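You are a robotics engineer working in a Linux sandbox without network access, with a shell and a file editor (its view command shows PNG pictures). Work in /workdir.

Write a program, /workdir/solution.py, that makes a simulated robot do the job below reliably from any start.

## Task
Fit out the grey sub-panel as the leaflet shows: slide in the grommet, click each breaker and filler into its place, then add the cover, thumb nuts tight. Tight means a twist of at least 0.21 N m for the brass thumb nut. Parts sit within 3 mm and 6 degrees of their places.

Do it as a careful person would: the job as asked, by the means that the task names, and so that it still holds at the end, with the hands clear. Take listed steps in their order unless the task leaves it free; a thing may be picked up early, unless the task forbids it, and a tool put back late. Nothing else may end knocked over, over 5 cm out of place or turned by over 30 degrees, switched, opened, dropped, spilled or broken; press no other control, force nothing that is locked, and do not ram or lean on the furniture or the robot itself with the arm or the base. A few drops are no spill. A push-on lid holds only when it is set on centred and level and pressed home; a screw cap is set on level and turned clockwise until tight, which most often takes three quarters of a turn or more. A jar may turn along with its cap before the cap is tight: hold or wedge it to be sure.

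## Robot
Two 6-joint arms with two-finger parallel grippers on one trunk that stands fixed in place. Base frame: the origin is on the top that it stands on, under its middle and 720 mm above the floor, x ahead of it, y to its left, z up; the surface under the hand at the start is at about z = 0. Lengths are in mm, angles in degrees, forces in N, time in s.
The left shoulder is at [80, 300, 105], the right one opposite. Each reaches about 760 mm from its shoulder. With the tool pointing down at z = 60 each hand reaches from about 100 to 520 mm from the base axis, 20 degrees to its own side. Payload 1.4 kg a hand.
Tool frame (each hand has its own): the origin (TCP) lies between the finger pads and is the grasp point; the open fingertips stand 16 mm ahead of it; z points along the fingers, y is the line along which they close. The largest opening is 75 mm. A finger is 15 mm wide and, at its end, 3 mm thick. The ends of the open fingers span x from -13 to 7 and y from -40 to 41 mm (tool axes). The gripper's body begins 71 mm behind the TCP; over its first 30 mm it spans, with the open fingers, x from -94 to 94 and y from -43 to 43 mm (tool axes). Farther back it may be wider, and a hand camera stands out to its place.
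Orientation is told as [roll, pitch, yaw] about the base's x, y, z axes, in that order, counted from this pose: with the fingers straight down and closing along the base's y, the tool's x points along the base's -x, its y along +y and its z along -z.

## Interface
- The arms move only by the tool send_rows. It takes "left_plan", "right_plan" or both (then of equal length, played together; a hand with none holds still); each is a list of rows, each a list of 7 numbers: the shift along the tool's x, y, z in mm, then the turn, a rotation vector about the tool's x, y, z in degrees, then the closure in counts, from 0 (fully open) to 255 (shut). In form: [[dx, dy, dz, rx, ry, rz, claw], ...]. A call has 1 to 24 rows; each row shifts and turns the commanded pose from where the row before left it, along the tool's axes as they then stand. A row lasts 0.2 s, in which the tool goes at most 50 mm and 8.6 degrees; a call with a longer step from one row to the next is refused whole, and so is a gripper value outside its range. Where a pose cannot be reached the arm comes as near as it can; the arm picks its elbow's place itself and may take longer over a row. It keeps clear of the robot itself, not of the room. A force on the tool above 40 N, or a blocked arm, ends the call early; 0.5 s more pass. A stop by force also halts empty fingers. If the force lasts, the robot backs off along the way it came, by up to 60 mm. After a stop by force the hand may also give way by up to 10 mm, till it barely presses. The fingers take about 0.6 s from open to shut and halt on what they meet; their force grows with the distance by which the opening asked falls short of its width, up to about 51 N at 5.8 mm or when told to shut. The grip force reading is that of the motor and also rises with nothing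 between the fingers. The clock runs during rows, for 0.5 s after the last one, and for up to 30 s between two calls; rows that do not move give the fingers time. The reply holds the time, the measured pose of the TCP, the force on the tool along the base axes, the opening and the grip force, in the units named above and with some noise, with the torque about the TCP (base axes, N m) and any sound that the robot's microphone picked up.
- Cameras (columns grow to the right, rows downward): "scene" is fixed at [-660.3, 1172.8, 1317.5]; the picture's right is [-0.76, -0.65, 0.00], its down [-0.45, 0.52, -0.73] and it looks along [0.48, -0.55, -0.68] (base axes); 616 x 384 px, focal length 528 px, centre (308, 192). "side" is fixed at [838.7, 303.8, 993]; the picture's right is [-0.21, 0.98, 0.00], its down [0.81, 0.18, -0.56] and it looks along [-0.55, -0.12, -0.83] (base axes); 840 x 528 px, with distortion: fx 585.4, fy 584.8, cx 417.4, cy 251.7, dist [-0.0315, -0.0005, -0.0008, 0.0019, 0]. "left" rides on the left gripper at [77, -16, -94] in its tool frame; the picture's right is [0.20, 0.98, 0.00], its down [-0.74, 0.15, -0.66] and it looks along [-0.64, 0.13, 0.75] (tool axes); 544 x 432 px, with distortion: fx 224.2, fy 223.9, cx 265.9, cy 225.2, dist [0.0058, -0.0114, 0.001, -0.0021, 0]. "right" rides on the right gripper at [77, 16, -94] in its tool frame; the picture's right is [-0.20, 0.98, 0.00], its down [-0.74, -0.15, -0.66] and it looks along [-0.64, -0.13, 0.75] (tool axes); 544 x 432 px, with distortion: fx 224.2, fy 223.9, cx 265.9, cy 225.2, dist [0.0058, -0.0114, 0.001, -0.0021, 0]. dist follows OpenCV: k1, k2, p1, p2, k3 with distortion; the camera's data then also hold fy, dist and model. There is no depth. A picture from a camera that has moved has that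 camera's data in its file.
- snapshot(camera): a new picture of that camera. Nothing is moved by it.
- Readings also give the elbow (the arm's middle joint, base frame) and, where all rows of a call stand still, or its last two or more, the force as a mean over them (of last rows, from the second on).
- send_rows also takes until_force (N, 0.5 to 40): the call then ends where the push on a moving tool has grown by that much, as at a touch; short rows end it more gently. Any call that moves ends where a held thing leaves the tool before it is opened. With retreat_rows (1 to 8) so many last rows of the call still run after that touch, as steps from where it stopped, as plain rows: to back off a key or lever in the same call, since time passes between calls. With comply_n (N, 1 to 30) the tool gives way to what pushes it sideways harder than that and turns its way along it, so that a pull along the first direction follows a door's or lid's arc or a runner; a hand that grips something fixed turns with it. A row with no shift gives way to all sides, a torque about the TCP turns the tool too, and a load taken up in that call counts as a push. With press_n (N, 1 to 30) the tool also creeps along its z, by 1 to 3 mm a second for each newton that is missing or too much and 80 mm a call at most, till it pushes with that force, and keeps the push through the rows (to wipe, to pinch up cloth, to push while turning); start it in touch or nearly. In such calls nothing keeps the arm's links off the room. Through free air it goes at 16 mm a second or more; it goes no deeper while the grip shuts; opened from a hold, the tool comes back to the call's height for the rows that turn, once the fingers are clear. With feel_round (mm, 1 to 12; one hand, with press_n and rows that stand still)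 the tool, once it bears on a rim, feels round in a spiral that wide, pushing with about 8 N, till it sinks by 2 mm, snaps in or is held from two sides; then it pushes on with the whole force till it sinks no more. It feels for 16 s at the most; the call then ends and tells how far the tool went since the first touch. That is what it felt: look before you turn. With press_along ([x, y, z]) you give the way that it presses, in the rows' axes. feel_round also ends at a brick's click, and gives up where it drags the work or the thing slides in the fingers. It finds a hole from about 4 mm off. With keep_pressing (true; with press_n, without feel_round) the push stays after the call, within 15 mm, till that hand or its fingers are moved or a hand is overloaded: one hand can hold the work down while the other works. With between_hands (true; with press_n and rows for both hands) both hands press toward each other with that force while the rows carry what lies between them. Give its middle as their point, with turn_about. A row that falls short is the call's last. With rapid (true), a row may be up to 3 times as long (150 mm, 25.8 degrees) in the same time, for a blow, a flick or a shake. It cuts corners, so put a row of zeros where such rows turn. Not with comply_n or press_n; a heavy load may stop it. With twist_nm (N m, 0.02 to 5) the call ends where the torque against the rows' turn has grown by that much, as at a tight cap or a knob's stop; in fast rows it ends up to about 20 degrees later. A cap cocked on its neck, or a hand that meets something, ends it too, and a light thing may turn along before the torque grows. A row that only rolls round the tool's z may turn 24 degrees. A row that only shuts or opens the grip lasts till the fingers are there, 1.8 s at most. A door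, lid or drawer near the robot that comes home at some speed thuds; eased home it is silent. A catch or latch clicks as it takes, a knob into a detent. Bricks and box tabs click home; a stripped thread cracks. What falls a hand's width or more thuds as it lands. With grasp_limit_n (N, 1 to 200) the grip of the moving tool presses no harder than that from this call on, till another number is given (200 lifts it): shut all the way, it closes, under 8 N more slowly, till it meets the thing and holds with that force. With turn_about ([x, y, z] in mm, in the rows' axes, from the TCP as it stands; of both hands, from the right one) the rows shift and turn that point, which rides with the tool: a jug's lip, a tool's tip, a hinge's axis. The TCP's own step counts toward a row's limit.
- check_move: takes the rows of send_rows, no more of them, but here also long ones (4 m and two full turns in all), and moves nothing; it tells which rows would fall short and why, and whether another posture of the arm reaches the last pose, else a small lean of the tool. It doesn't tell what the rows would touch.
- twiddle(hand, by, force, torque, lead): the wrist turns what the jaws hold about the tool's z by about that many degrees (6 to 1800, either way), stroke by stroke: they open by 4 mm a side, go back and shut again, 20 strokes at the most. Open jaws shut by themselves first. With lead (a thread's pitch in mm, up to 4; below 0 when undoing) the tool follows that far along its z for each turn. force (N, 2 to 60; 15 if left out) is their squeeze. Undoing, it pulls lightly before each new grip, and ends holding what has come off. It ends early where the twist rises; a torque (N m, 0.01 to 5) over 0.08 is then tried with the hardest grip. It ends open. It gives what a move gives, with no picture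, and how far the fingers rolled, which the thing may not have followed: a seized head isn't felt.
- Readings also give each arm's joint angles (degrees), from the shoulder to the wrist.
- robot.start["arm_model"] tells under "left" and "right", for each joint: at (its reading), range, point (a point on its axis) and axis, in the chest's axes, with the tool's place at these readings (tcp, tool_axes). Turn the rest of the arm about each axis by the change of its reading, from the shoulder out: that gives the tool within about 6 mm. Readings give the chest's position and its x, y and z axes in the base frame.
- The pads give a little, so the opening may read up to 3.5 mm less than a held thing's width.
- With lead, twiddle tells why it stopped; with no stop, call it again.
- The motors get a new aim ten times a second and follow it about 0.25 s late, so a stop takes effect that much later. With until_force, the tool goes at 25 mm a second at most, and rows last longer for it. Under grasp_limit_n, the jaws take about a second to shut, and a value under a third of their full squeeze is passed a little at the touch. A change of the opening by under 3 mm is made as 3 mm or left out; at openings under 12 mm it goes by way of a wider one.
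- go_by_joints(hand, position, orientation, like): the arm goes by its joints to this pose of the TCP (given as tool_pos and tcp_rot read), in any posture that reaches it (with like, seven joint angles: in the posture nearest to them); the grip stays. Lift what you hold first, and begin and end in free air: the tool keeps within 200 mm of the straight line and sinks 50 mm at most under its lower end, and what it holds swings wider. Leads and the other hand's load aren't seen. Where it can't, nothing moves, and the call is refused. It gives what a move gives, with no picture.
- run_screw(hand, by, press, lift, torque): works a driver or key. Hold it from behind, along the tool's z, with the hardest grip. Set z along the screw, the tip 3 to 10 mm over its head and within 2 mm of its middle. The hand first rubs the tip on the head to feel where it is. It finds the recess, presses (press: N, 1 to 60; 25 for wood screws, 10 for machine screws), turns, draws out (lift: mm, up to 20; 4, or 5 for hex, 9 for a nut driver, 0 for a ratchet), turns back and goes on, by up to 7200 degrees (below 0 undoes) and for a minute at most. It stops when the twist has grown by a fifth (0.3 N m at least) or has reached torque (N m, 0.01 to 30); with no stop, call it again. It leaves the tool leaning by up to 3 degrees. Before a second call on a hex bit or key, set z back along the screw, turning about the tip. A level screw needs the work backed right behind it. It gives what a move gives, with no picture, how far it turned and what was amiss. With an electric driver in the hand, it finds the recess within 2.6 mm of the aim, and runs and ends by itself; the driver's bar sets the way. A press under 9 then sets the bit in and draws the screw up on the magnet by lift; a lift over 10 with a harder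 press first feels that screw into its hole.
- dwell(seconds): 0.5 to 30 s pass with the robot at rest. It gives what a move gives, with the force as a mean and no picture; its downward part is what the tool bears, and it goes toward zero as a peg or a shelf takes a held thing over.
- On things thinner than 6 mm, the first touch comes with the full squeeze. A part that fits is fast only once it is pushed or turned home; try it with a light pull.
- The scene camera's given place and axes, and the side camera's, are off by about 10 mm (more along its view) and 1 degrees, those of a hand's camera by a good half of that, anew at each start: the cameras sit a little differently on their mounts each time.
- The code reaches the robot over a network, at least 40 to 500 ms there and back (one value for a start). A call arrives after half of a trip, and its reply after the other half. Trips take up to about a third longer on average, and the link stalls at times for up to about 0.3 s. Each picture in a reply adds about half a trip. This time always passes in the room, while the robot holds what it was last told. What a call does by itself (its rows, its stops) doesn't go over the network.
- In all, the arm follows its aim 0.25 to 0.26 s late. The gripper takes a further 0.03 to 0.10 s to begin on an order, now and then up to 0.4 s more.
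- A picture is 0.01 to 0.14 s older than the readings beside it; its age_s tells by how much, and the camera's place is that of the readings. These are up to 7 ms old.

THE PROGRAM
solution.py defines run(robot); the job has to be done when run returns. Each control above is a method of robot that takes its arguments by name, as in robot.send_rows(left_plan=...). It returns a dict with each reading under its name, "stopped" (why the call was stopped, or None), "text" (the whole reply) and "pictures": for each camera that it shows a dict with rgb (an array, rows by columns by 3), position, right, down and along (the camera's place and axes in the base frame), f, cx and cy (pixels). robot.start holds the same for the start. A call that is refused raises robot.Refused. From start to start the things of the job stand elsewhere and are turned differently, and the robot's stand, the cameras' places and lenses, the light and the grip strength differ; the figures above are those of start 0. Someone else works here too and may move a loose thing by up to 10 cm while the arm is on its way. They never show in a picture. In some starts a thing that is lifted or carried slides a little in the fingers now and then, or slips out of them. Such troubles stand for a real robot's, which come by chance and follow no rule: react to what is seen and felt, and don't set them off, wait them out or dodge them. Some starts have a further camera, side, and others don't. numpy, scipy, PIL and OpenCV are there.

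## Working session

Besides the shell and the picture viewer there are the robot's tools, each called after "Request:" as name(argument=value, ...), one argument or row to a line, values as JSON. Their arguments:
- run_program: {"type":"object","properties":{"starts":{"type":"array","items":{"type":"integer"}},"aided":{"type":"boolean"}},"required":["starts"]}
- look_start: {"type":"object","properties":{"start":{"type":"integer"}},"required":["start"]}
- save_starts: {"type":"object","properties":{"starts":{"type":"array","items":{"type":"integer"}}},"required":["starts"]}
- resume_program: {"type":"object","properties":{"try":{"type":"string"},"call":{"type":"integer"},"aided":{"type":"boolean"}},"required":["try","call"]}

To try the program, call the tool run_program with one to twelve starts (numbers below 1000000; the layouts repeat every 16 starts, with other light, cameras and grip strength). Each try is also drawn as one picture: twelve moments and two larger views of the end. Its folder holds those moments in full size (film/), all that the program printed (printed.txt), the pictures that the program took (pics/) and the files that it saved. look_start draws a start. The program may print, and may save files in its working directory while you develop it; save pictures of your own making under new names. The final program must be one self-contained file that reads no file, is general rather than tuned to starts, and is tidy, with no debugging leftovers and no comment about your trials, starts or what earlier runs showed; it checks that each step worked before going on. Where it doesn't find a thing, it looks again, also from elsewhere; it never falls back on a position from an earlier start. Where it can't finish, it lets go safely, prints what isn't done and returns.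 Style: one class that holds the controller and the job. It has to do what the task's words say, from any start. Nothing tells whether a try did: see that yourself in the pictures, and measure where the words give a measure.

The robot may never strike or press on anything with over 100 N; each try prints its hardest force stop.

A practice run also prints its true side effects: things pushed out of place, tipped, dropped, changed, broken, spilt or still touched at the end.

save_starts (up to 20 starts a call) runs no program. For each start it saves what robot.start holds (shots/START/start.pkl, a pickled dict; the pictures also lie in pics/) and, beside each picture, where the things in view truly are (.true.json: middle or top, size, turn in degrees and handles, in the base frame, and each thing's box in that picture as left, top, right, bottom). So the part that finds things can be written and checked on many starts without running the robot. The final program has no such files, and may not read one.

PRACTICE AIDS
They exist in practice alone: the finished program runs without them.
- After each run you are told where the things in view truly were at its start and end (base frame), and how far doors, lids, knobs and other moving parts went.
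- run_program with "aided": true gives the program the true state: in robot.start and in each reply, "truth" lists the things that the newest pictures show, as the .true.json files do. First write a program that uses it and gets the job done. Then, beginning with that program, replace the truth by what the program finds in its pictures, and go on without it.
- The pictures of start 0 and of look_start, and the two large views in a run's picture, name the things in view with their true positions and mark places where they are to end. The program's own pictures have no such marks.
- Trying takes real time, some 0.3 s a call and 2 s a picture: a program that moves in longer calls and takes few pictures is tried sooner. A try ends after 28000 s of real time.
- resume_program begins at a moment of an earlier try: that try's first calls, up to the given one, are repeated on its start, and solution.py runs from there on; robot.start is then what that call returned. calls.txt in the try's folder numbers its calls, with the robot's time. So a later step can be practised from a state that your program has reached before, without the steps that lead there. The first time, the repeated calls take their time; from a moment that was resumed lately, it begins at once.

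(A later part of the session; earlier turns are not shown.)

Request:
run_program(
  starts=[112,113,114,115,116,117,118,122,124],
  aided=true,
)

```text
start 112: the program ran to its end; ended at 653 s after 409 calls; force stops 0; side effects: none; picture: runs/031_start112/film.png
truly, at the start (base frame, mm): black cable grommet middle [161.0, 609.0, 17.0], turned 90.0 degrees; grey panel cover middle [289.0, 421.0, 13.0], turned 7.0 degrees; green double breaker middle [449.0, 169.0, 25.0], turned -121.0 degrees; yellow single breaker middle [396.0, -35.0, 12.0], turned 110.0 degrees; blue single breaker middle [514.0, -158.0, 12.0], turned 167.0 degrees; yellow single breaker middle [127.0, -11.0, 12.0], turned 150.0 degrees; white blank filler middle [133.0, -126.0, 12.0], turned 40.0 degrees; blue single breaker middle [400.0, -186.0, 12.0], turned 41.0 degrees; white blank filler middle [286.0, -271.0, 12.0], turned -174.0 degrees; yellow single breaker middle [276.0, -114.0, 12.0], turned 156.0 degrees; blue single breaker middle [115.0, 126.0, 12.0], turned 104.0 degrees; red double breaker middle [234.0, -368.0, 25.0], turned 114.0 degrees; brass thumb nut middle [536.0, 489.0, 9.0], turned -58.0 degrees; brass thumb nut middle [509.0, 405.0, 9.0], turned -110.0 degrees; leaflet middle [609.0, 141.0, 133.0], turned -91.0 degrees
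truly, at the end (base frame, mm): black cable grommet middle [123.0, 278.0, 7.0], turned -20.0 degrees; grey panel cover middle [289.0, 421.0, 13.0], turned 7.0 degrees; green double breaker middle [449.0, 169.0, 25.0], turned -121.0 degrees; yellow single breaker middle [396.0, -35.0, 12.0], turned 110.0 degrees; blue single breaker middle [514.0, -158.0, 12.0], turned 167.0 degrees; yellow single breaker middle [127.0, -11.0, 12.0], turned 150.0 degrees; white blank filler middle [133.0, -126.0, 12.0], turned 40.0 degrees; blue single breaker middle [400.0, -186.0, 12.0], turned 41.0 degrees; white blank filler middle [286.0, -271.0, 12.0], turned -174.0 degrees; yellow single breaker middle [276.0, -114.0, 12.0], turned 156.0 degrees; blue single breaker middle [115.0, 126.0, 12.0], turned 104.0 degrees; red double breaker middle [234.0, -368.0, 25.0], turned 114.0 degrees; brass thumb nut middle [536.0, 489.0, 9.0], turned -58.0 degrees; brass thumb nut middle [509.0, 405.0, 9.0], turned -110.0 degrees; handle dome middle [245.0, -805.0, 16.0], turned -90.0 degrees
76 the grommet has slipped out of the fingers; 129 the grommet is not where it was; 149 the grommet is not where it was; 169 the grommet is not where it was; 190 the grommet is not where it was; 287 the grommet is not where it was; 298 the grommet is not where it was; 310 the grommet is not where it was; 321 the grommet is not where it was; 354 the grommet is not where it was; FAILED done 0 calls 409 cpu 137 MB 794

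start 113: the program ran to its end; ended at 6049 s after 3235 calls; force stops 1, the hardest at 41 N; side effects: none; picture: runs/031_start113/film.png
truly, at the start (base frame, mm): black cable grommet middle [187.0, -5.0, 17.0], turned 16.0 degrees; grey panel cover middle [364.0, 133.0, 13.0], turned 0.0 degrees; green double breaker middle [109.0, -474.0, 25.0], turned -87.0 degrees; yellow single breaker middle [180.0, -615.0, 12.0], turned -44.0 degrees; blue single breaker middle [530.0, -519.0, 12.0], turned -75.0 degrees; yellow single breaker middle [463.0, -88.0, 12.0], turned -42.0 degrees; white blank filler middle [389.0, -442.0, 12.0], turned 29.0 degrees; blue single breaker middle [288.0, -458.0, 12.0], turned 59.0 degrees; white blank filler middle [457.0, -632.0, 12.0], turned -178.0 degrees; yellow single breaker middle [186.0, -356.0, 12.0], turned 137.0 degrees; blue single breaker middle [386.0, -352.0, 12.0], turned -81.0 degrees; red double breaker middle [480.0, -357.0, 25.0], turned 85.0 degrees; brass thumb nut middle [369.0, -17.0, 9.0], turned 24.0 degrees; brass thumb nut middle [189.0, 302.0, 9.0], turned -76.0 degrees
truly, at the end (base frame, mm): black cable grommet middle [188.0, -160.0, 39.0], turned 90.0 degrees; grey panel cover middle [296.0, -159.0, 69.0], turned 90.0 degrees; green double breaker middle [340.0, -109.0, 45.0], turned -90.0 degrees; yellow single breaker middle [250.0, -147.0, 45.0], turned -90.0 degrees; blue single breaker middle [250.0, -172.0, 45.0], turned -90.0 degrees; yellow single breaker middle [340.0, -198.0, 45.0], turned -90.0 degrees; white blank filler middle [340.0, -223.0, 41.0], turned 90.0 degrees; blue single breaker middle [340.0, -173.0, 45.0], turned 90.0 degrees; white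 blank filler middle [250.0, -122.0, 41.0], turned -90.0 degrees; yellow single breaker middle [340.0, -147.0, 45.0], turned 90.0 degrees; blue single breaker middle [250.0, -96.0, 45.0], turned -90.0 degrees; red double breaker middle [250.0, -211.0, 45.0], turned 90.0 degrees; brass thumb nut middle [242.0, -282.0, 68.0], turned 29.0 degrees; brass thumb nut middle [295.0, -57.0, 68.0], turned -124.0 degrees
122 the grommet has slipped out of the fingers; 204 no grommet is found; 236 the fingers have met something at the grommet; 274 the grommet is not where it was; 280 the grommet is not where it was; 286 the grommet is not where it was; 304 the grommet is not where it was; 323 the grommet is not where it was; 474 the green has slipped out of the fingers; 584 the fingers do not get to the yellow; 767 the yellow has slipped out of the fingers; 870 the white has slipped out of the fingers; 1262 the cover has slipped out of the fingers; 1333 no cover is found; 1405 no cover is found; 1477 the nut has slipped out of the fingers; 2016 no nut is found; 2098 no nut is found; 2177 no nut is found; 2258 no nut is found; 2338 no nut is found; 2419 no nut is found; 2497 no nut is found; 2578 no nut is found; 2657 no nut is found; 2737 no nut is found; 2819 no nut is found; 2906 the nut is not where it was; 2986 no nut is found; 3072 no nut is found; 3155 no nut is found; 3235 no nut is found; FAILED done 13 calls 3235 cpu 1174 MB 651

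start 114: the program ran to its end; ended at 4111 s after 2197 calls; force stops 0; side effects: none; picture: runs/031_start114/film.png
truly, at the start (base frame, mm): black cable grommet middle [421.0, 754.0, 17.0], turned -121.0 degrees; grey panel cover middle [134.0, 620.0, 13.0], turned 146.0 degrees; green double breaker middle [229.0, 152.0, 25.0], turned 119.0 degrees; yellow single breaker middle [431.0, 102.0, 12.0], turned -65.0 degrees; blue single breaker middle [374.0, 201.0, 31.0], turned 91.0 degrees; yellow single breaker middle [76.0, -84.0, 12.0], turned -23.0 degrees; white blank filler middle [216.0, 56.0, 12.0], turned -43.0 degrees; blue single breaker middle [341.0, 83.0, 12.0], turned 80.0 degrees; white blank filler middle [212.0, -45.0, 12.0], turned -93.0 degrees; yellow single breaker middle [297.0, -57.0, 12.0], turned -154.0 degrees; blue single breaker middle [419.0, -21.0, 12.0], turned 111.0 degrees; red double breaker middle [-3.0, 150.0, 25.0], turned 131.0 degrees; brass thumb nut middle [333.0, 799.0, 9.0], turned -54.0 degrees; brass thumb nut middle [259.0, 855.0, 9.0], turned 177.0 degrees; leaflet middle [604.0, 241.0, 133.0], turned -89.0 degrees; handle dome middle [330.0, -605.0, 16.0], turned -90.0 degrees
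truly, at the end (base frame, mm): black cable grommet middle [188.0, 341.0, 39.0], turned -90.0 degrees; grey panel cover middle [294.0, 340.0, 69.0], turned 90.0 degrees; green double breaker middle [340.0, 391.0, 45.0], turned -90.0 degrees; yellow single breaker middle [340.0, 303.0, 45.0], turned -90.0 degrees; blue single breaker middle [340.0, 328.0, 45.0], turned 90.0 degrees; yellow single breaker middle [250.0, 353.0, 45.0], turned -90.0 degrees; white blank filler middle [340.0, 277.0, 42.0], turned -90.0 degrees; blue single breaker middle [250.0, 404.0, 45.0], turned -90.0 degrees; white blank filler middle [250.0, 378.0, 42.0], turned 90.0 degrees; yellow single breaker middle [339.0, 353.0, 45.0], turned -90.0 degrees; blue single breaker middle [250.0, 327.0, 45.0], turned 90.0 degrees; red double breaker middle [250.0, 289.0, 45.0], turned -90.0 degrees; brass thumb nut middle [295.0, 443.0, 68.0], turned -23.0 degrees; brass thumb nut middle [305.0, 379.0, 73.0], turned 150.0 degrees; handle dome middle [245.0, -605.0, 16.0], turned -90.0 degrees; handle dome middle [330.0, -605.0, 16.0], turned -90.0 degrees
88 the grommet has slipped out of the fingers; 742 the red is not where it was; 807 the cover has slipped out of the fingers; 886 no cover is found; 1099 the nut has slipped out of the fingers; 1176 no nut is found; 1253 no nut is found; 1331 no nut is found; 1410 no nut is found; 1489 no nut is found; 1568 no nut is found; 1646 no nut is found; 1724 no nut is found; 1805 no nut is found; 1883 no nut is found; 1961 no nut is found; 2038 no nut is found; 2118 no nut is found; 2197 no nut is found; FAILED done 13 calls 2197 cpu 856 MB 538

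start 115: the program ran to its end; ended at 1999 s after 1156 calls; force stops 0; side effects: none; picture: runs/031_start115/film.png
truly, at the start (base frame, mm): black cable grommet middle [71.0, 500.0, 17.0], turned -76.0 degrees; grey panel cover middle [351.0, 455.0, 13.0], turned -11.0 degrees; green double breaker middle [247.0, -83.0, 25.0], turned 15.0 degrees; yellow single breaker middle [289.0, -191.0, 12.0], turned 12.0 degrees; blue single breaker middle [187.0, -307.0, 12.0], turned -158.0 degrees; yellow single breaker middle [451.0, -290.0, 12.0], turned 143.0 degrees; white blank filler middle [465.0, 98.0, 12.0], turned -106.0 degrees; blue single breaker middle [298.0, -313.0, 12.0], turned -170.0 degrees; white blank filler middle [385.0, -149.0, 12.0], turned 147.0 degrees; yellow single breaker middle [436.0, 12.0, 12.0], turned -88.0 degrees; blue single breaker middle [135.0, -168.0, 12.0], turned 21.0 degrees; red double breaker middle [124.0, -59.0, 25.0], turned 56.0 degrees; brass thumb nut middle [331.0, 655.0, 9.0], turned 93.0 degrees; brass thumb nut middle [153.0, 611.0, 9.0], turned -64.0 degrees; leaflet middle [619.0, 126.0, 133.0], turned -91.0 degrees
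truly, at the end (base frame, mm): black cable grommet middle [189.0, 140.0, 39.0], turned -90.0 degrees; grey panel cover middle [295.0, 140.0, 69.0], turned -90.0 degrees; green double breaker middle [340.0, 191.0, 45.0], turned 90.0 degrees; yellow single breaker middle [340.0, 153.0, 46.0], turned -90.0 degrees; blue single breaker middle [250.0, 203.0, 45.0], turned -90.0 degrees; yellow single breaker middle [250.0, 153.0, 45.0], turned -90.0 degrees; white blank filler middle [340.0, 77.0, 42.0], turned 90.0 degrees; blue single breaker middle [250.0, 127.0, 45.0], turned -90.0 degrees; white blank filler middle [250.0, 178.0, 41.0], turned -90.0 degrees; yellow single breaker middle [340.0, 103.0, 45.0], turned -90.0 degrees; blue single breaker middle [339.0, 128.0, 46.0], turned -90.0 degrees; red double breaker middle [250.0, 90.0, 45.0], turned 90.0 degrees; brass thumb nut middle [295.0, 37.0, 68.0], turned -143.0 degrees; brass thumb nut middle [295.0, 243.0, 68.0], turned -71.0 degrees; handle dome middle [245.0, -805.0, 16.0], turned -90.0 degrees
79 the grommet has slipped out of the fingers; 131 the grommet is not where it was; 143 the grommet is not where it was; 153 the grommet is not where it was; 173 the left arm cannot reach; 309 the yellow is not where it was; 840 the red has slipped out of the fingers; done 14 calls 1156 cpu 125 MB 687

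start 116: the program ran to its end; ended at 6802 s after 2880 calls; force stops 0; side effects: none; picture: runs/031_start116/film.png
truly, at the start (base frame, mm): black cable grommet middle [354.0, 372.0, 17.0], turned 34.0 degrees; grey panel cover middle [293.0, 220.0, 13.0], turned -3.0 degrees; green double breaker middle [210.0, -388.0, 25.0], turned -124.0 degrees; yellow single breaker middle [414.0, -462.0, 12.0], turned -137.0 degrees; blue single breaker middle [307.0, -393.0, 12.0], turned 59.0 degrees; yellow single breaker middle [453.0, -179.0, 12.0], turned -66.0 degrees; white blank filler middle [436.0, -71.0, 12.0], turned -150.0 degrees; blue single breaker middle [159.0, -288.0, 12.0], turned -100.0 degrees; white blank filler middle [316.0, -519.0, 12.0], turned 14.0 degrees; yellow single breaker middle [115.0, -2.0, 12.0], turned 162.0 degrees; blue single breaker middle [328.0, -283.0, 12.0], turned -162.0 degrees; red double breaker middle [412.0, -297.0, 25.0], turned 5.0 degrees; brass thumb nut middle [459.0, 157.0, 9.0], turned -11.0 degrees; brass thumb nut middle [425.0, 397.0, 9.0], turned 140.0 degrees; leaflet middle [604.0, -85.0, 133.0], turned -90.0 degrees
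truly, at the end (base frame, mm): black cable grommet middle [189.0, -60.0, 39.0], turned -90.0 degrees; grey panel cover middle [295.0, -60.0, 69.0], turned -90.0 degrees; green double breaker middle [340.0, -9.0, 45.0], turned -90.0 degrees; yellow single breaker middle [340.0, -98.0, 45.0], turned -90.0 degrees; blue single breaker middle [340.0, -71.0, 45.0], turned -90.0 degrees; yellow single breaker middle [250.0, -47.0, 45.0], turned 90.0 degrees; white blank filler middle [250.0, -20.0, 42.0], turned -91.0 degrees; blue single breaker middle [250.0, -73.0, 45.0], turned 89.0 degrees; white blank filler middle [340.0, -124.0, 42.0], turned -91.0 degrees; yellow single breaker middle [340.0, -46.0, 45.0], turned 90.0 degrees; blue single breaker middle [250.0, 5.0, 45.0], turned -90.0 degrees; red double breaker middle [250.0, -111.0, 45.0], turned -90.0 degrees; brass thumb nut middle [295.0, 43.0, 68.0], turned 152.0 degrees; brass thumb nut middle [319.0, -180.0, 68.0], turned 32.0 degrees; leaflet middle [604.0, -85.0, 133.0], turned -90.0 degrees
309 the yellow has slipped out of the fingers; 666 the left arm is held up; 755 the fingers do not hold the blue as they should; 817 the blue has slipped out of the fingers; 1000 the cover has slipped out of the fingers; 1082 no cover is found; 1163 no cover is found; 1245 no cover is found; 1326 no cover is found; 1403 no cover is found; 1484 no cover is found; 1568 no cover is found; 1768 the nut has slipped out of the fingers; 1851 no nut is found; 1934 no nut is found; 2019 no nut is found; 2100 no nut is found; 2182 no nut is found; 2262 no nut is found; 2345 no way is found to bring a nut to its place; 2432 no nut is found; 2515 no nut is found; 2553 zero-size array to reduction operation maximum which has no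 identity; 2635 no nut is found; 2718 no nut is found; 2798 no nut is found; 2880 no way is found to bring a nut to its place; FAILED done 13 calls 2880 cpu 1495 MB 598

start 117: the program ran to its end; ended at 2396 s after 1172 calls; force stops 0; side effects: none; picture: runs/031_start117/film.png
truly, at the start (base frame, mm): black cable grommet middle [299.0, 269.0, 17.0], turned -88.0 degrees; grey panel cover middle [327.0, 62.0, 13.0], turned 2.0 degrees; green double breaker middle [337.0, -738.0, 25.0], turned 72.0 degrees; yellow single breaker middle [388.0, -548.0, 12.0], turned -89.0 degrees; blue single breaker middle [42.0, -512.0, 12.0], turned -136.0 degrees; yellow single breaker middle [218.0, -535.0, 12.0], turned -130.0 degrees; white blank filler middle [393.0, -432.0, 12.0], turned 103.0 degrees; blue single breaker middle [200.0, -768.0, 12.0], turned 130.0 degrees; white blank filler middle [194.0, -631.0, 12.0], turned -95.0 degrees; yellow single breaker middle [327.0, -645.0, 12.0], turned 150.0 degrees; blue single breaker middle [168.0, -404.0, 12.0], turned 5.0 degrees; red double breaker middle [517.0, -550.0, 25.0], turned -38.0 degrees; brass thumb nut middle [104.0, -76.0, 9.0], turned -25.0 degrees; brass thumb nut middle [463.0, 238.0, 9.0], turned -66.0 degrees; leaflet middle [620.0, -271.0, 133.0], turned -89.0 degrees
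truly, at the end (base frame, mm): black cable grommet middle [218.0, -355.0, 28.0], turned -90.0 degrees; grey panel cover middle [327.0, 62.0, 13.0], turned 2.0 degrees; green double breaker middle [337.0, -738.0, 25.0], turned 72.0 degrees; yellow single breaker middle [449.0, -691.0, 12.0], turned -135.0 degrees; blue single breaker middle [42.0, -512.0, 12.0], turned -136.0 degrees; yellow single breaker middle [218.0, -535.0, 12.0], turned -130.0 degrees; white blank filler middle [393.0, -432.0, 12.0], turned 103.0 degrees; blue single breaker middle [200.0, -768.0, 12.0], turned 130.0 degrees; white blank filler middle [194.0, -631.0, 12.0], turned -95.0 degrees; yellow single breaker middle [327.0, -645.0, 12.0], turned 150.0 degrees; blue single breaker middle [168.0, -404.0, 12.0], turned 5.0 degrees; red double breaker middle [517.0, -550.0, 25.0], turned -38.0 degrees; brass thumb nut middle [104.0, -76.0, 9.0], turned -25.0 degrees; brass thumb nut middle [463.0, 238.0, 9.0], turned -66.0 degrees; leaflet middle [620.0, -271.0, 133.0], turned -89.0 degrees
122 the grommet has slipped out of the fingers; 201 no grommet is found; 284 no grommet is found; 365 no grommet is found; 448 no grommet is found; 527 no grommet is found; 631 no grommet is found; 685 the fingers do not hold the grommet as they should; 770 no grommet is found; 851 no grommet is found; 931 no grommet is found; 1011 no grommet is found; 1093 no grommet is found; 1172 no grommet is found; FAILED done 0 calls 1172 cpu 418 MB 541

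start 118: the program ran to its end; ended at 5644 s after 3249 calls; force stops 1, the hardest at 41 N; side effects: none; picture: runs/031_start118/film.png
truly, at the start (base frame, mm): black cable grommet middle [246.0, 546.0, 17.0], turned -123.0 degrees; grey panel cover middle [394.0, 383.0, 13.0], turned 4.0 degrees; green double breaker middle [436.0, -53.0, 25.0], turned 104.0 degrees; yellow single breaker middle [346.0, -282.0, 12.0], turned 11.0 degrees; blue single breaker middle [81.0, -152.0, 12.0], turned 2.0 degrees; yellow single breaker middle [372.0, -172.0, 12.0], turned 56.0 degrees; white blank filler middle [244.0, -212.0, 12.0], turned -126.0 degrees; blue single breaker middle [430.0, -388.0, 12.0], turned 167.0 degrees; white blank filler middle [230.0, -406.0, 12.0], turned -79.0 degrees; yellow single breaker middle [460.0, 42.0, 12.0], turned -173.0 degrees; blue single breaker middle [110.0, -8.0, 12.0], turned 47.0 degrees; red double breaker middle [496.0, -227.0, 25.0], turned -50.0 degrees; brass thumb nut middle [440.0, 548.0, 9.0], turned 73.0 degrees; brass thumb nut middle [456.0, 201.0, 9.0], turned -32.0 degrees; leaflet middle [619.0, 40.0, 133.0], turned -90.0 degrees
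truly, at the end (base frame, mm): black cable grommet middle [189.0, 40.0, 39.0], turned 90.0 degrees; grey panel cover middle [435.0, 5.0, 56.0], turned -90.0 degrees; green double breaker middle [340.0, 91.0, 45.0], turned -90.0 degrees; yellow single breaker middle [340.0, 2.0, 45.0], turned -90.0 degrees; blue single breaker middle [250.0, 28.0, 45.0], turned -90.0 degrees; yellow single breaker middle [340.0, 53.0, 45.0], turned 90.0 degrees; white blank filler middle [250.0, 79.0, 42.0], turned 90.0 degrees; blue single breaker middle [341.0, 28.0, 45.0], turned -90.0 degrees; white blank filler middle [340.0, -24.0, 42.0], turned -90.0 degrees; yellow single breaker middle [250.0, 54.0, 45.0], turned 90.0 degrees; blue single breaker middle [250.0, 104.0, 45.0], turned -90.0 degrees; red double breaker middle [250.0, -11.0, 45.0], turned -90.0 degrees; brass thumb nut middle [440.0, 548.0, 9.0], turned 73.0 degrees; brass thumb nut middle [456.0, 201.0, 9.0], turned -32.0 degrees
84 the grommet has slipped out of the fingers; 184 the green is not where it was; 803 the white has slipped out of the fingers; 1796 the blue has slipped out of the fingers; 2003 the cover has slipped out of the fingers; 2082 no cover is found; 2167 no way is found to bring a cover to its place; 2249 no cover is found; 2330 no cover is found; 2415 no cover is found; 2496 no cover is found; 2577 no cover is found; 2663 no cover is found; 2747 no cover is found; 2829 no cover is found; 2912 no cover is found; 2994 no cover is found; 3079 no cover is found; 3165 no cover is found; 3249 no cover is found; FAILED done 11 calls 3249 cpu 1796 MB 541

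start 122: the program ran to its end; ended at 6377 s after 2936 calls; force stops 0; side effects: none; picture: runs/031_start122/film.png
truly, at the start (base frame, mm): black cable grommet middle [111.0, 674.0, 17.0], turned -161.0 degrees; grey panel cover middle [317.0, 635.0, 13.0], turned 167.0 degrees; green double breaker middle [360.0, 105.0, 25.0], turned 168.0 degrees; yellow single breaker middle [353.0, -38.0, 12.0], turned 11.0 degrees; blue single breaker middle [516.0, 51.0, 12.0], turned -166.0 degrees; yellow single breaker middle [271.0, 127.0, 12.0], turned -105.0 degrees; white blank filler middle [456.0, 222.0, 12.0], turned -44.0 degrees; blue single breaker middle [155.0, -17.0, 12.0], turned -30.0 degrees; white blank filler middle [287.0, -131.0, 12.0], turned 5.0 degrees; yellow single breaker middle [468.0, -47.0, 12.0], turned -123.0 degrees; blue single breaker middle [462.0, 355.0, 12.0], turned -157.0 degrees; red double breaker middle [108.0, 144.0, 25.0], turned -127.0 degrees; brass thumb nut middle [270.0, 821.0, 9.0], turned -59.0 degrees; brass thumb nut middle [99.0, 556.0, 9.0], turned 116.0 degrees; leaflet middle [619.0, 340.0, 133.0], turned -90.0 degrees; handle dome middle [330.0, -605.0, 16.0], turned -90.0 degrees
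truly, at the end (base frame, mm): black cable grommet middle [188.0, 340.0, 39.0], turned -90.0 degrees; grey panel cover middle [296.0, 341.0, 69.0], turned 90.0 degrees; green double breaker middle [340.0, 391.0, 45.0], turned 90.0 degrees; yellow single breaker middle [250.0, 353.0, 45.0], turned -90.0 degrees; blue single breaker middle [339.0, 328.0, 45.0], turned 89.0 degrees; yellow single breaker middle [340.0, 353.0, 45.0], turned 89.0 degrees; white blank filler middle [250.0, 379.0, 42.0], turned -90.0 degrees; blue single breaker middle [250.0, 404.0, 45.0], turned 90.0 degrees; white blank filler middle [340.0, 277.0, 42.0], turned 90.0 degrees; yellow single breaker middle [339.0, 302.0, 45.0], turned -90.0 degrees; blue single breaker middle [250.0, 328.0, 45.0], turned 90.0 degrees; red double breaker middle [250.0, 289.0, 45.0], turned -89.0 degrees; brass thumb nut middle [295.0, 443.0, 68.0], turned -66.0 degrees; brass thumb nut middle [302.0, 387.0, 73.0], turned -86.0 degrees; handle dome middle [245.0, -605.0, 16.0], turned -90.0 degrees; handle dome middle [330.0, -605.0, 16.0], turned -90.0 degrees
104 the green has slipped out of the fingers; 413 the blue has slipped out of the fingers; 546 the white has slipped out of the fingers; 672 the yellow has slipped out of the fingers; 751 the blue has slipped out of the fingers; 878 the cover has slipped out of the fingers; 957 no cover is found; 1034 no cover is found; 1114 no cover is found; 1194 no cover is found; 1264 no cover is found; 1333 no cover is found; 1394 the nut has slipped out of the fingers; 1751 no nut is found; 1832 no nut is found; 1911 no nut is found; 1989 no nut is found; 2067 no nut is found; 2147 no nut is found; 2225 no nut is found; 2304 no nut is found; 2386 no nut is found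; 2467 no nut is found; 2545 no nut is found; 2623 no nut is found; 2701 no nut is found; 2779 no nut is found; 2857 no nut is found; 2936 no nut is found; FAILED done 13 calls 2936 cpu 1576 MB 534

start 124: the program ran to its end; ended at 6019 s after 2198 calls; force stops 1, the hardest at 41 N; side effects: none; picture: runs/031_start124/film.png
truly, at the start (base frame, mm): black cable grommet middle [305.0, 291.0, 17.0], turned -27.0 degrees; grey panel cover middle [314.0, 120.0, 13.0], turned 6.0 degrees; green double breaker middle [508.0, -537.0, 25.0], turned -59.0 degrees; yellow single breaker middle [171.0, -493.0, 12.0], turned -23.0 degrees; blue single breaker middle [298.0, -481.0, 12.0], turned 175.0 degrees; yellow single breaker middle [128.0, -117.0, 12.0], turned 128.0 degrees; white blank filler middle [254.0, -376.0, 12.0], turned -81.0 degrees; blue single breaker middle [139.0, -623.0, 12.0], turned -24.0 degrees; white blank filler middle [296.0, -569.0, 12.0], turned -178.0 degrees; yellow single breaker middle [149.0, -210.0, 12.0], turned 81.0 degrees; blue single breaker middle [461.0, -303.0, 12.0], turned 20.0 degrees; red double breaker middle [421.0, -437.0, 25.0], turned -144.0 degrees; brass thumb nut middle [294.0, 376.0, 9.0], turned -40.0 degrees; brass thumb nut middle [487.0, 341.0, 9.0], turned -35.0 degrees; leaflet middle [619.0, -160.0, 133.0], turned -90.0 degrees
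truly, at the end (base frame, mm): black cable grommet middle [189.0, -160.0, 39.0], turned -90.0 degrees; grey panel cover middle [277.0, -243.0, 89.0], turned 91.0 degrees; green double breaker middle [340.0, -108.0, 46.0], turned 90.0 degrees; yellow single breaker middle [340.0, -147.0, 45.0], turned 90.0 degrees; blue single breaker middle [340.0, -172.0, 45.0], turned 90.0 degrees; yellow single breaker middle [340.0, -197.0, 45.0], turned 90.0 degrees; white blank filler middle [250.0, -121.0, 42.0], turned 90.0 degrees; blue single breaker middle [250.0, -173.0, 45.0], turned 90.0 degrees; white blank filler middle [340.0, -224.0, 41.0], turned 90.0 degrees; yellow single breaker middle [250.0, -147.0, 45.0], turned 90.0 degrees; blue single breaker middle [250.0, -95.0, 45.0], turned -90.0 degrees; red double breaker middle [250.0, -211.0, 45.0], turned 90.0 degrees; brass thumb nut middle [294.0, 376.0, 9.0], turned -40.0 degrees; brass thumb nut middle [487.0, 341.0, 9.0], turned -35.0 degrees; leaflet middle [619.0, -160.0, 133.0], turned -90.0 degrees
334 the yellow has slipped out of the fingers; 448 the white has slipped out of the fingers; 712 the yellow has slipped out of the fingers; 931 the red has slipped out of the fingers; 1007 the cover has slipped out of the fingers; 1076 no cover is found; 1156 no cover is found; 1238 no cover is found; 1321 no cover is found; 1404 no cover is found; 1487 no cover is found; 1572 no cover is found; 1659 no cover is found; 1728 no cover is found; 1801 no cover is found; 1884 no cover is found; 1957 no cover is found; 2042 no cover is found; 2125 no cover is found; 2198 no cover is found; FAILED done 11 calls 2198 cpu 1741 MB 541
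```

```bash
cd /workdir; for s in 114 122 116; do echo "=== $s"; grep "ERR\|TAKE\|SHOVE\|STRAY\|DROP\|leant on" runs/031_start$s/log.txt | grep -A12 "DROP nut" | cut -c1-175 | tail -12 | head -11; done
```

```text
=== 114
ERR the nut has slipped out of the fingers 
STRAY? nut [314. 383. 162.] [1101, 1103, 1105, 1107, 1109, 1111, 1113, 1115] truth [((295.0, 443.0, 68.0), 0), ((305.0, 379.0, 73.0), 90)]
  STRAY= [308. 385.  63.] tilt 21 colour 19.0 edges 1.0 showing 11.6 gap -1.2 [ 311.  387.   55.   -9.   19. -170.]
  STRAY= [306. 384.  66.] tilt 7 colour 12.0 edges 0.9 showing 7.4 gap -1.2 [ 305.  384.   57.   -6.   -3. -111.]
ERR no nut is found 
STRAY? nut [314. 383. 162.] [1178, 1180, 1182, 1184, 1186, 1188, 1190, 1192] truth [((295.0, 443.0, 68.0), 0), ((305.0, 379.0, 73.0), 90)]
  STRAY= [309. 383.  68.] tilt 18 colour 19.2 edges 1.2 showing 11.2 gap -0.6 [ 311.  382.   60.   17.   -7. -107.]
  STRAY= [309. 386.  66.] tilt 25 colour 11.3 edges 0.7 showing 7.3 gap -0.8 [312. 387.  57. -22. -12.  84.]
ERR no nut is found 
STRAY? nut [314. 383. 162.] [1255, 1257, 1259, 1261, 1263, 1265, 1267, 1269] truth [((295.0, 443.0, 68.0), 0), ((305.0, 379.0, 73.0), 90)]
  STRAY= [308. 386.  65.] tilt 3 colour 16.9 edges 1.1 showing 9.8 gap -0.9 [309. 386.  56.  -2.   2. 161.]
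=== 122
ERR the nut has slipped out of the fingers 
STRAY? nut [260. 406. 161.] [1396, 1398, 1400, 1402, 1404, 1406, 1408, 1410] truth [((302.0, 387.0, 73.0), 90)]
  STRAY= [310. 382.  64.] tilt 24 colour 20.4 edges 1.3 showing 12.1 gap -1.0 [314. 383.  55.  21.  12. -97.]
  STRAY= [308. 383.  67.] tilt 7 colour 12.0 edges 0.8 showing 7.4 gap -0.6 [308. 383.  58.   3.  -6.  12.]
TAKE nut613 left tilt 35 w 28 at [282. 816.   0.   0.   0. -11.] -> [284. 618.   0.   0.   0.  20.] last False cost 18
STRAY? nut [260. 406. 161.] [1497, 1499, 1501, 1503, 1505, 1507, 1509, 1511] truth [((277.0, 628.0, 9.0), 0), ((302.0, 387.0, 73.0), 90)]
  STRAY= [309. 383.  69.] tilt 25 colour 19.1 edges 1.2 showing 11.7 gap -0.6 [ 312.  385.   61.   15.   21. -116.]
  STRAY= [309. 383.  64.] tilt 9 colour 12.5 edges 0.7 showing 7.6 gap -1.1 [310. 383.  56.  -9.   0.  99.]
TAKE nut921 left tilt 0 w 28 at [286. 623.   0.   0.   0.  20.] -> [300. 438.  58.   0.   0.  -1.] last True cost 9
STRAY? nut [260. 406. 161.] [1676, 1678, 1680, 1682, 1684, 1686, 1688, 1690] truth [((295.0, 443.0, 68.0), 0), ((302.0, 387.0, 73.0), 90)]
  STRAY= [310. 383.  67.] tilt 27 colour 20.4 edges 1.2 showing 11.8 gap -1.1 [ 314.  385.   59.   16.   22. -111.]
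=== 116
ERR the nut has slipped out of the fingers 
STRAY? nut [ 325. -187.  155.] [1770, 1772, 1774, 1776, 1778, 1780, 1782, 1784] truth [((295.0, 43.0, 68.0), 0), ((319.0, -180.0, 68.0), 0)]
  STRAY= [ 327. -187.   67.] tilt 13 colour 16.4 edges 1.8 showing 11.7 gap -1.1 [ 328. -188.   58.    3.   12.  175.]
  STRAY= [ 325. -188.   67.] tilt 3 colour 12.4 edges 1.3 showing 7.5 gap -1.0 [ 324. -188.   58.    3.   -2.  159.]
ERR no nut is found 
STRAY? nut [ 325. -187.  155.] [1853, 1855, 1857, 1859, 1861, 1863, 1865, 1867] truth [((295.0, 43.0, 68.0), 0), ((319.0, -180.0, 68.0), 0)]
  STRAY= [ 326. -191.   66.] tilt 44 colour 20.6 edges 1.3 showing 11.0 gap -1.2 [ 325. -197.   59.   -7.  -44.  -92.]
  STRAY= [ 326. -187.   66.] tilt 6 colour 12.8 edges 1.3 showing 7.5 gap -1.2 [ 325. -186.   57.    6.   -2.   79.]
ERR no nut is found 
STRAY? nut [ 325. -187.  155.] [1936, 1938, 1940, 1942, 1944, 1946, 1948, 1950] truth [((295.0, 43.0, 68.0), 0), ((319.0, -180.0, 68.0), 0)]
  STRAY= [ 326. -188.   68.] tilt 9 colour 20.9 edges 2.0 showing 12.2 gap -0.6 [ 327. -189.   59.    2.    9.  125.]
```

```bash
cd /workdir && for s in 124 118 114; do echo "=== $s"; grep "ERR\|TAKE\|SHOVE\|STRAY\|DROP\|leant on" runs/031_start$s/log.txt | grep -A10 "DROP cover" | cut -c1-175 ; done
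```

```text
=== 124
DROP cover [-13. -81. 122.]
ERR the cover has slipped out of the fingers 
STRAY? cover [ 280. -247.  164.] [1009, 1011, 1013, 1015, 1017, 1019, 1021, 1023] truth [((277.0, -243.0, 89.0), 11)]
  STRAY= [ -32. -122.  139.] tilt 74 colour 0.3 edges 0.0 showing 0.6 gap -1.8 [ -44. -120.  135.  -74.   10.  -99.]
ERR no cover is found 
STRAY? cover [ 280. -247.  164.] [1078, 1080, 1082, 1084, 1086, 1088, 1090, 1093] truth [((277.0, -243.0, 89.0), 11)]
  STRAY= [ 128. -608.  135.] tilt 90 colour 0.7 edges 0.0 showing 1.8 gap -0.8 [ 117. -615.  135.   90.   -6.  121.]
  STRAY= [ -92. -693.   53.] tilt 23 colour 0.6 edges 0.1 showing 3.6 gap -2.2 [ -98. -693.   41.    0.  -23.  175.]
ERR no cover is found 
STRAY? cover [ 280. -247.  164.] [1158, 1160, 1162, 1164, 1166, 1168, 1170, 1172] truth [((277.0, -243.0, 89.0), 11)]
  STRAY= [  23. -173.  123.] tilt 89 colour 0.4 edges -0.0 showing 1.0 gap -4.3 [  13. -181.  123.  -89.   -1.  -49.]
=== 118
DROP cover [ 71. -25. 124.]
ERR the cover has slipped out of the fingers 
STRAY? cover [367.  17. 170.] [2005, 2007, 2009, 2011, 2013, 2015, 2017, 2019] truth [((435.0, 5.0, 56.0), 24)]
  STRAY= [425.  13.  35.] tilt 156 colour 1.4 edges 3.3 showing 7.1 gap -0.5 [ 430.   13.   46.  180.  -24. -178.]
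  STRAY= [639. 106.  67.] tilt 156 colour -0.0 edges 0.1 showing 0.7 gap 0.7 [634. 107.  79. 168.  21. 131.]
ERR no cover is found 
STRAY? cover [367.  17. 170.] [2084, 2086, 2088, 2090, 2092, 2094, 2096, 2098] truth [((435.0, 5.0, 56.0), 24)]
  STRAY= [505.  13.  16.] tilt 171 colour 1.5 edges 1.0 showing 5.9 gap -0.8 [503.  15.  29. 174.  -7.   1.]
  STRAY= [280. 195. 126.] tilt 65 colour 0.0 edges 0.1 showing 0.1 gap -0.4 [271. 188. 121. -26.  62.  11.]
ERR no way is found to bring a cover to its place 
STRAY? cover [367.  17. 170.] [2169, 2171, 2173, 2175, 2177, 2179, 2181, 2183] truth [((435.0, 5.0, 56.0), 24)]
=== 114
DROP cover [-19.  95. 109.]
ERR the cover has slipped out of the fingers 
STRAY? cover [278. 439. 154.] [809, 811, 813, 815, 817, 819, 821, 823] truth [((266.0, 516.0, 53.0), 19)]
  STRAY= [266. 510.  30.] tilt 161 colour 3.2 edges 4.1 showing 7.9 gap 0.1 [266. 515.  43. 161.  -0.   1.]
  STRAY= [101. 394. 144.] tilt 76 colour -0.1 edges 0.1 showing 0.0 gap -0.3 [103. 407. 141.  76.   6.  -8.]
ERR no cover is found 
STRAY? cover [278. 439. 154.] [888, 890, 892, 894, 896, 898, 900, 902] truth [((266.0, 516.0, 53.0), 19)]
  STRAY= [265. 518.  52.] tilt 19 colour 4.0 edges 4.2 showing 8.0 gap -2.4 [265. 514.  40. -19.  -1.   1.]
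  STRAY= [265. 518.  52.] tilt 19 colour 1.5 edges 2.8 showing 5.6 gap -0.7 [265. 514.  40. -19.   0.   0.]
TAKE cover363 left tilt 0 w 12 at [265. 514.  40. -19.   0.   0.] -> [297. 343.  56.   0.   0.   1.] last True cost 9
TAKE nut41 left tilt 35 w 28 at [329. 802.   0.   0.   0. -42.] -> [316. 641.   0.   0.   0.  18.] last False cost 18
```

```bash
cd /workdir; ls; wc -l src/*; ls runs | tail -30; df -h . | tail -1
```

```text
bases.pkl
build.py
cal0.pkl
cal1.pkl
cal10.pkl
cal11.pkl
cal12.pkl
cal2.pkl
cal5.pkl
cal6.pkl
cal9.pkl
ck
colours.pkl
dat.py
dev.py
devbase.py
e1.py
e2.py
e3.py
e4.py
e5.py
e6.py
e60.py
e61.py
e62.py
e63.py
e64.py
e65.py
e66.py
e67.py
e68.py
e69.py
e70.py
ed.py
gather.py
lg.py
lk
log.txt
meas.pkl
mon.txt
mos.py
o0.txt
o1.txt
o2.txt
okbad.pkl
old
ov
ovs.py
pics
pix.npy
pix2.npy
routes.pkl
runs
shots
solution.py
src
start0
t1.py
t10.py
t11.py
t12.py
t13.py
t14.py
t15.py
t16.py
t17.py
t17b.py
t18.py
t19.py
t2.py
t20.py
t21.py
t22.py
t23.py
t24.py
t25.py
t26.py
t27.py
t28.py
t29.py
t3.py
t30.py
t31.py
t32.py
t33.py
t34.py
t35.py
t36.py
t37.py
t38.py
t39.py
t4.py
t40.py
t41.py
t42.py
t43.py
t44.py
t45.py
t46.py
t47.py
t48.py
t49.py
t5.py
t50.py
t51.py
t52.py
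t53.py
t54.py
t55.py
t56.py
t57.py
t58.py
t59.py
t6.py
t60.py
t61.py
t62.py
t63.py
t64.py
t65.py
t66.py
t67.py
t68.py
t69.py
t7.py
t70.py
t71.py
t72.py
t8.py
t9.py
truth.py
v
vw.py
x1.py
x2.py
x3.py
x4.py
x5.py
x6.py
x7.py
zm.py
zz.py
   120 src/a_geom.py
   336 src/b_shapes.py
   224 src/c_sight.py
   129 src/c_stray.py
   169 src/d_filter.py
   213 src/e_look.py
   208 src/f_move.py
   149 src/g_plan.py
   159 src/h_survey.py
   118 src/i_handle.py
   207 src/j_job.py
    18 src/z_run.py
  2050 total
027_start4
027_start6
027_start9
029_start0
029_start1
029_start15
029_start3
029_start4
029_start5
030_start101
030_start102
030_start103
030_start104
030_start105
030_start107
030_start108
030_start109
030_start110
030_start111
030_start96
030_start98
031_start112
031_start113
031_start114
031_start115
031_start116
031_start117
031_start118
031_start122
031_start124
/dev/vda        252G   27G   55G  34% /
```

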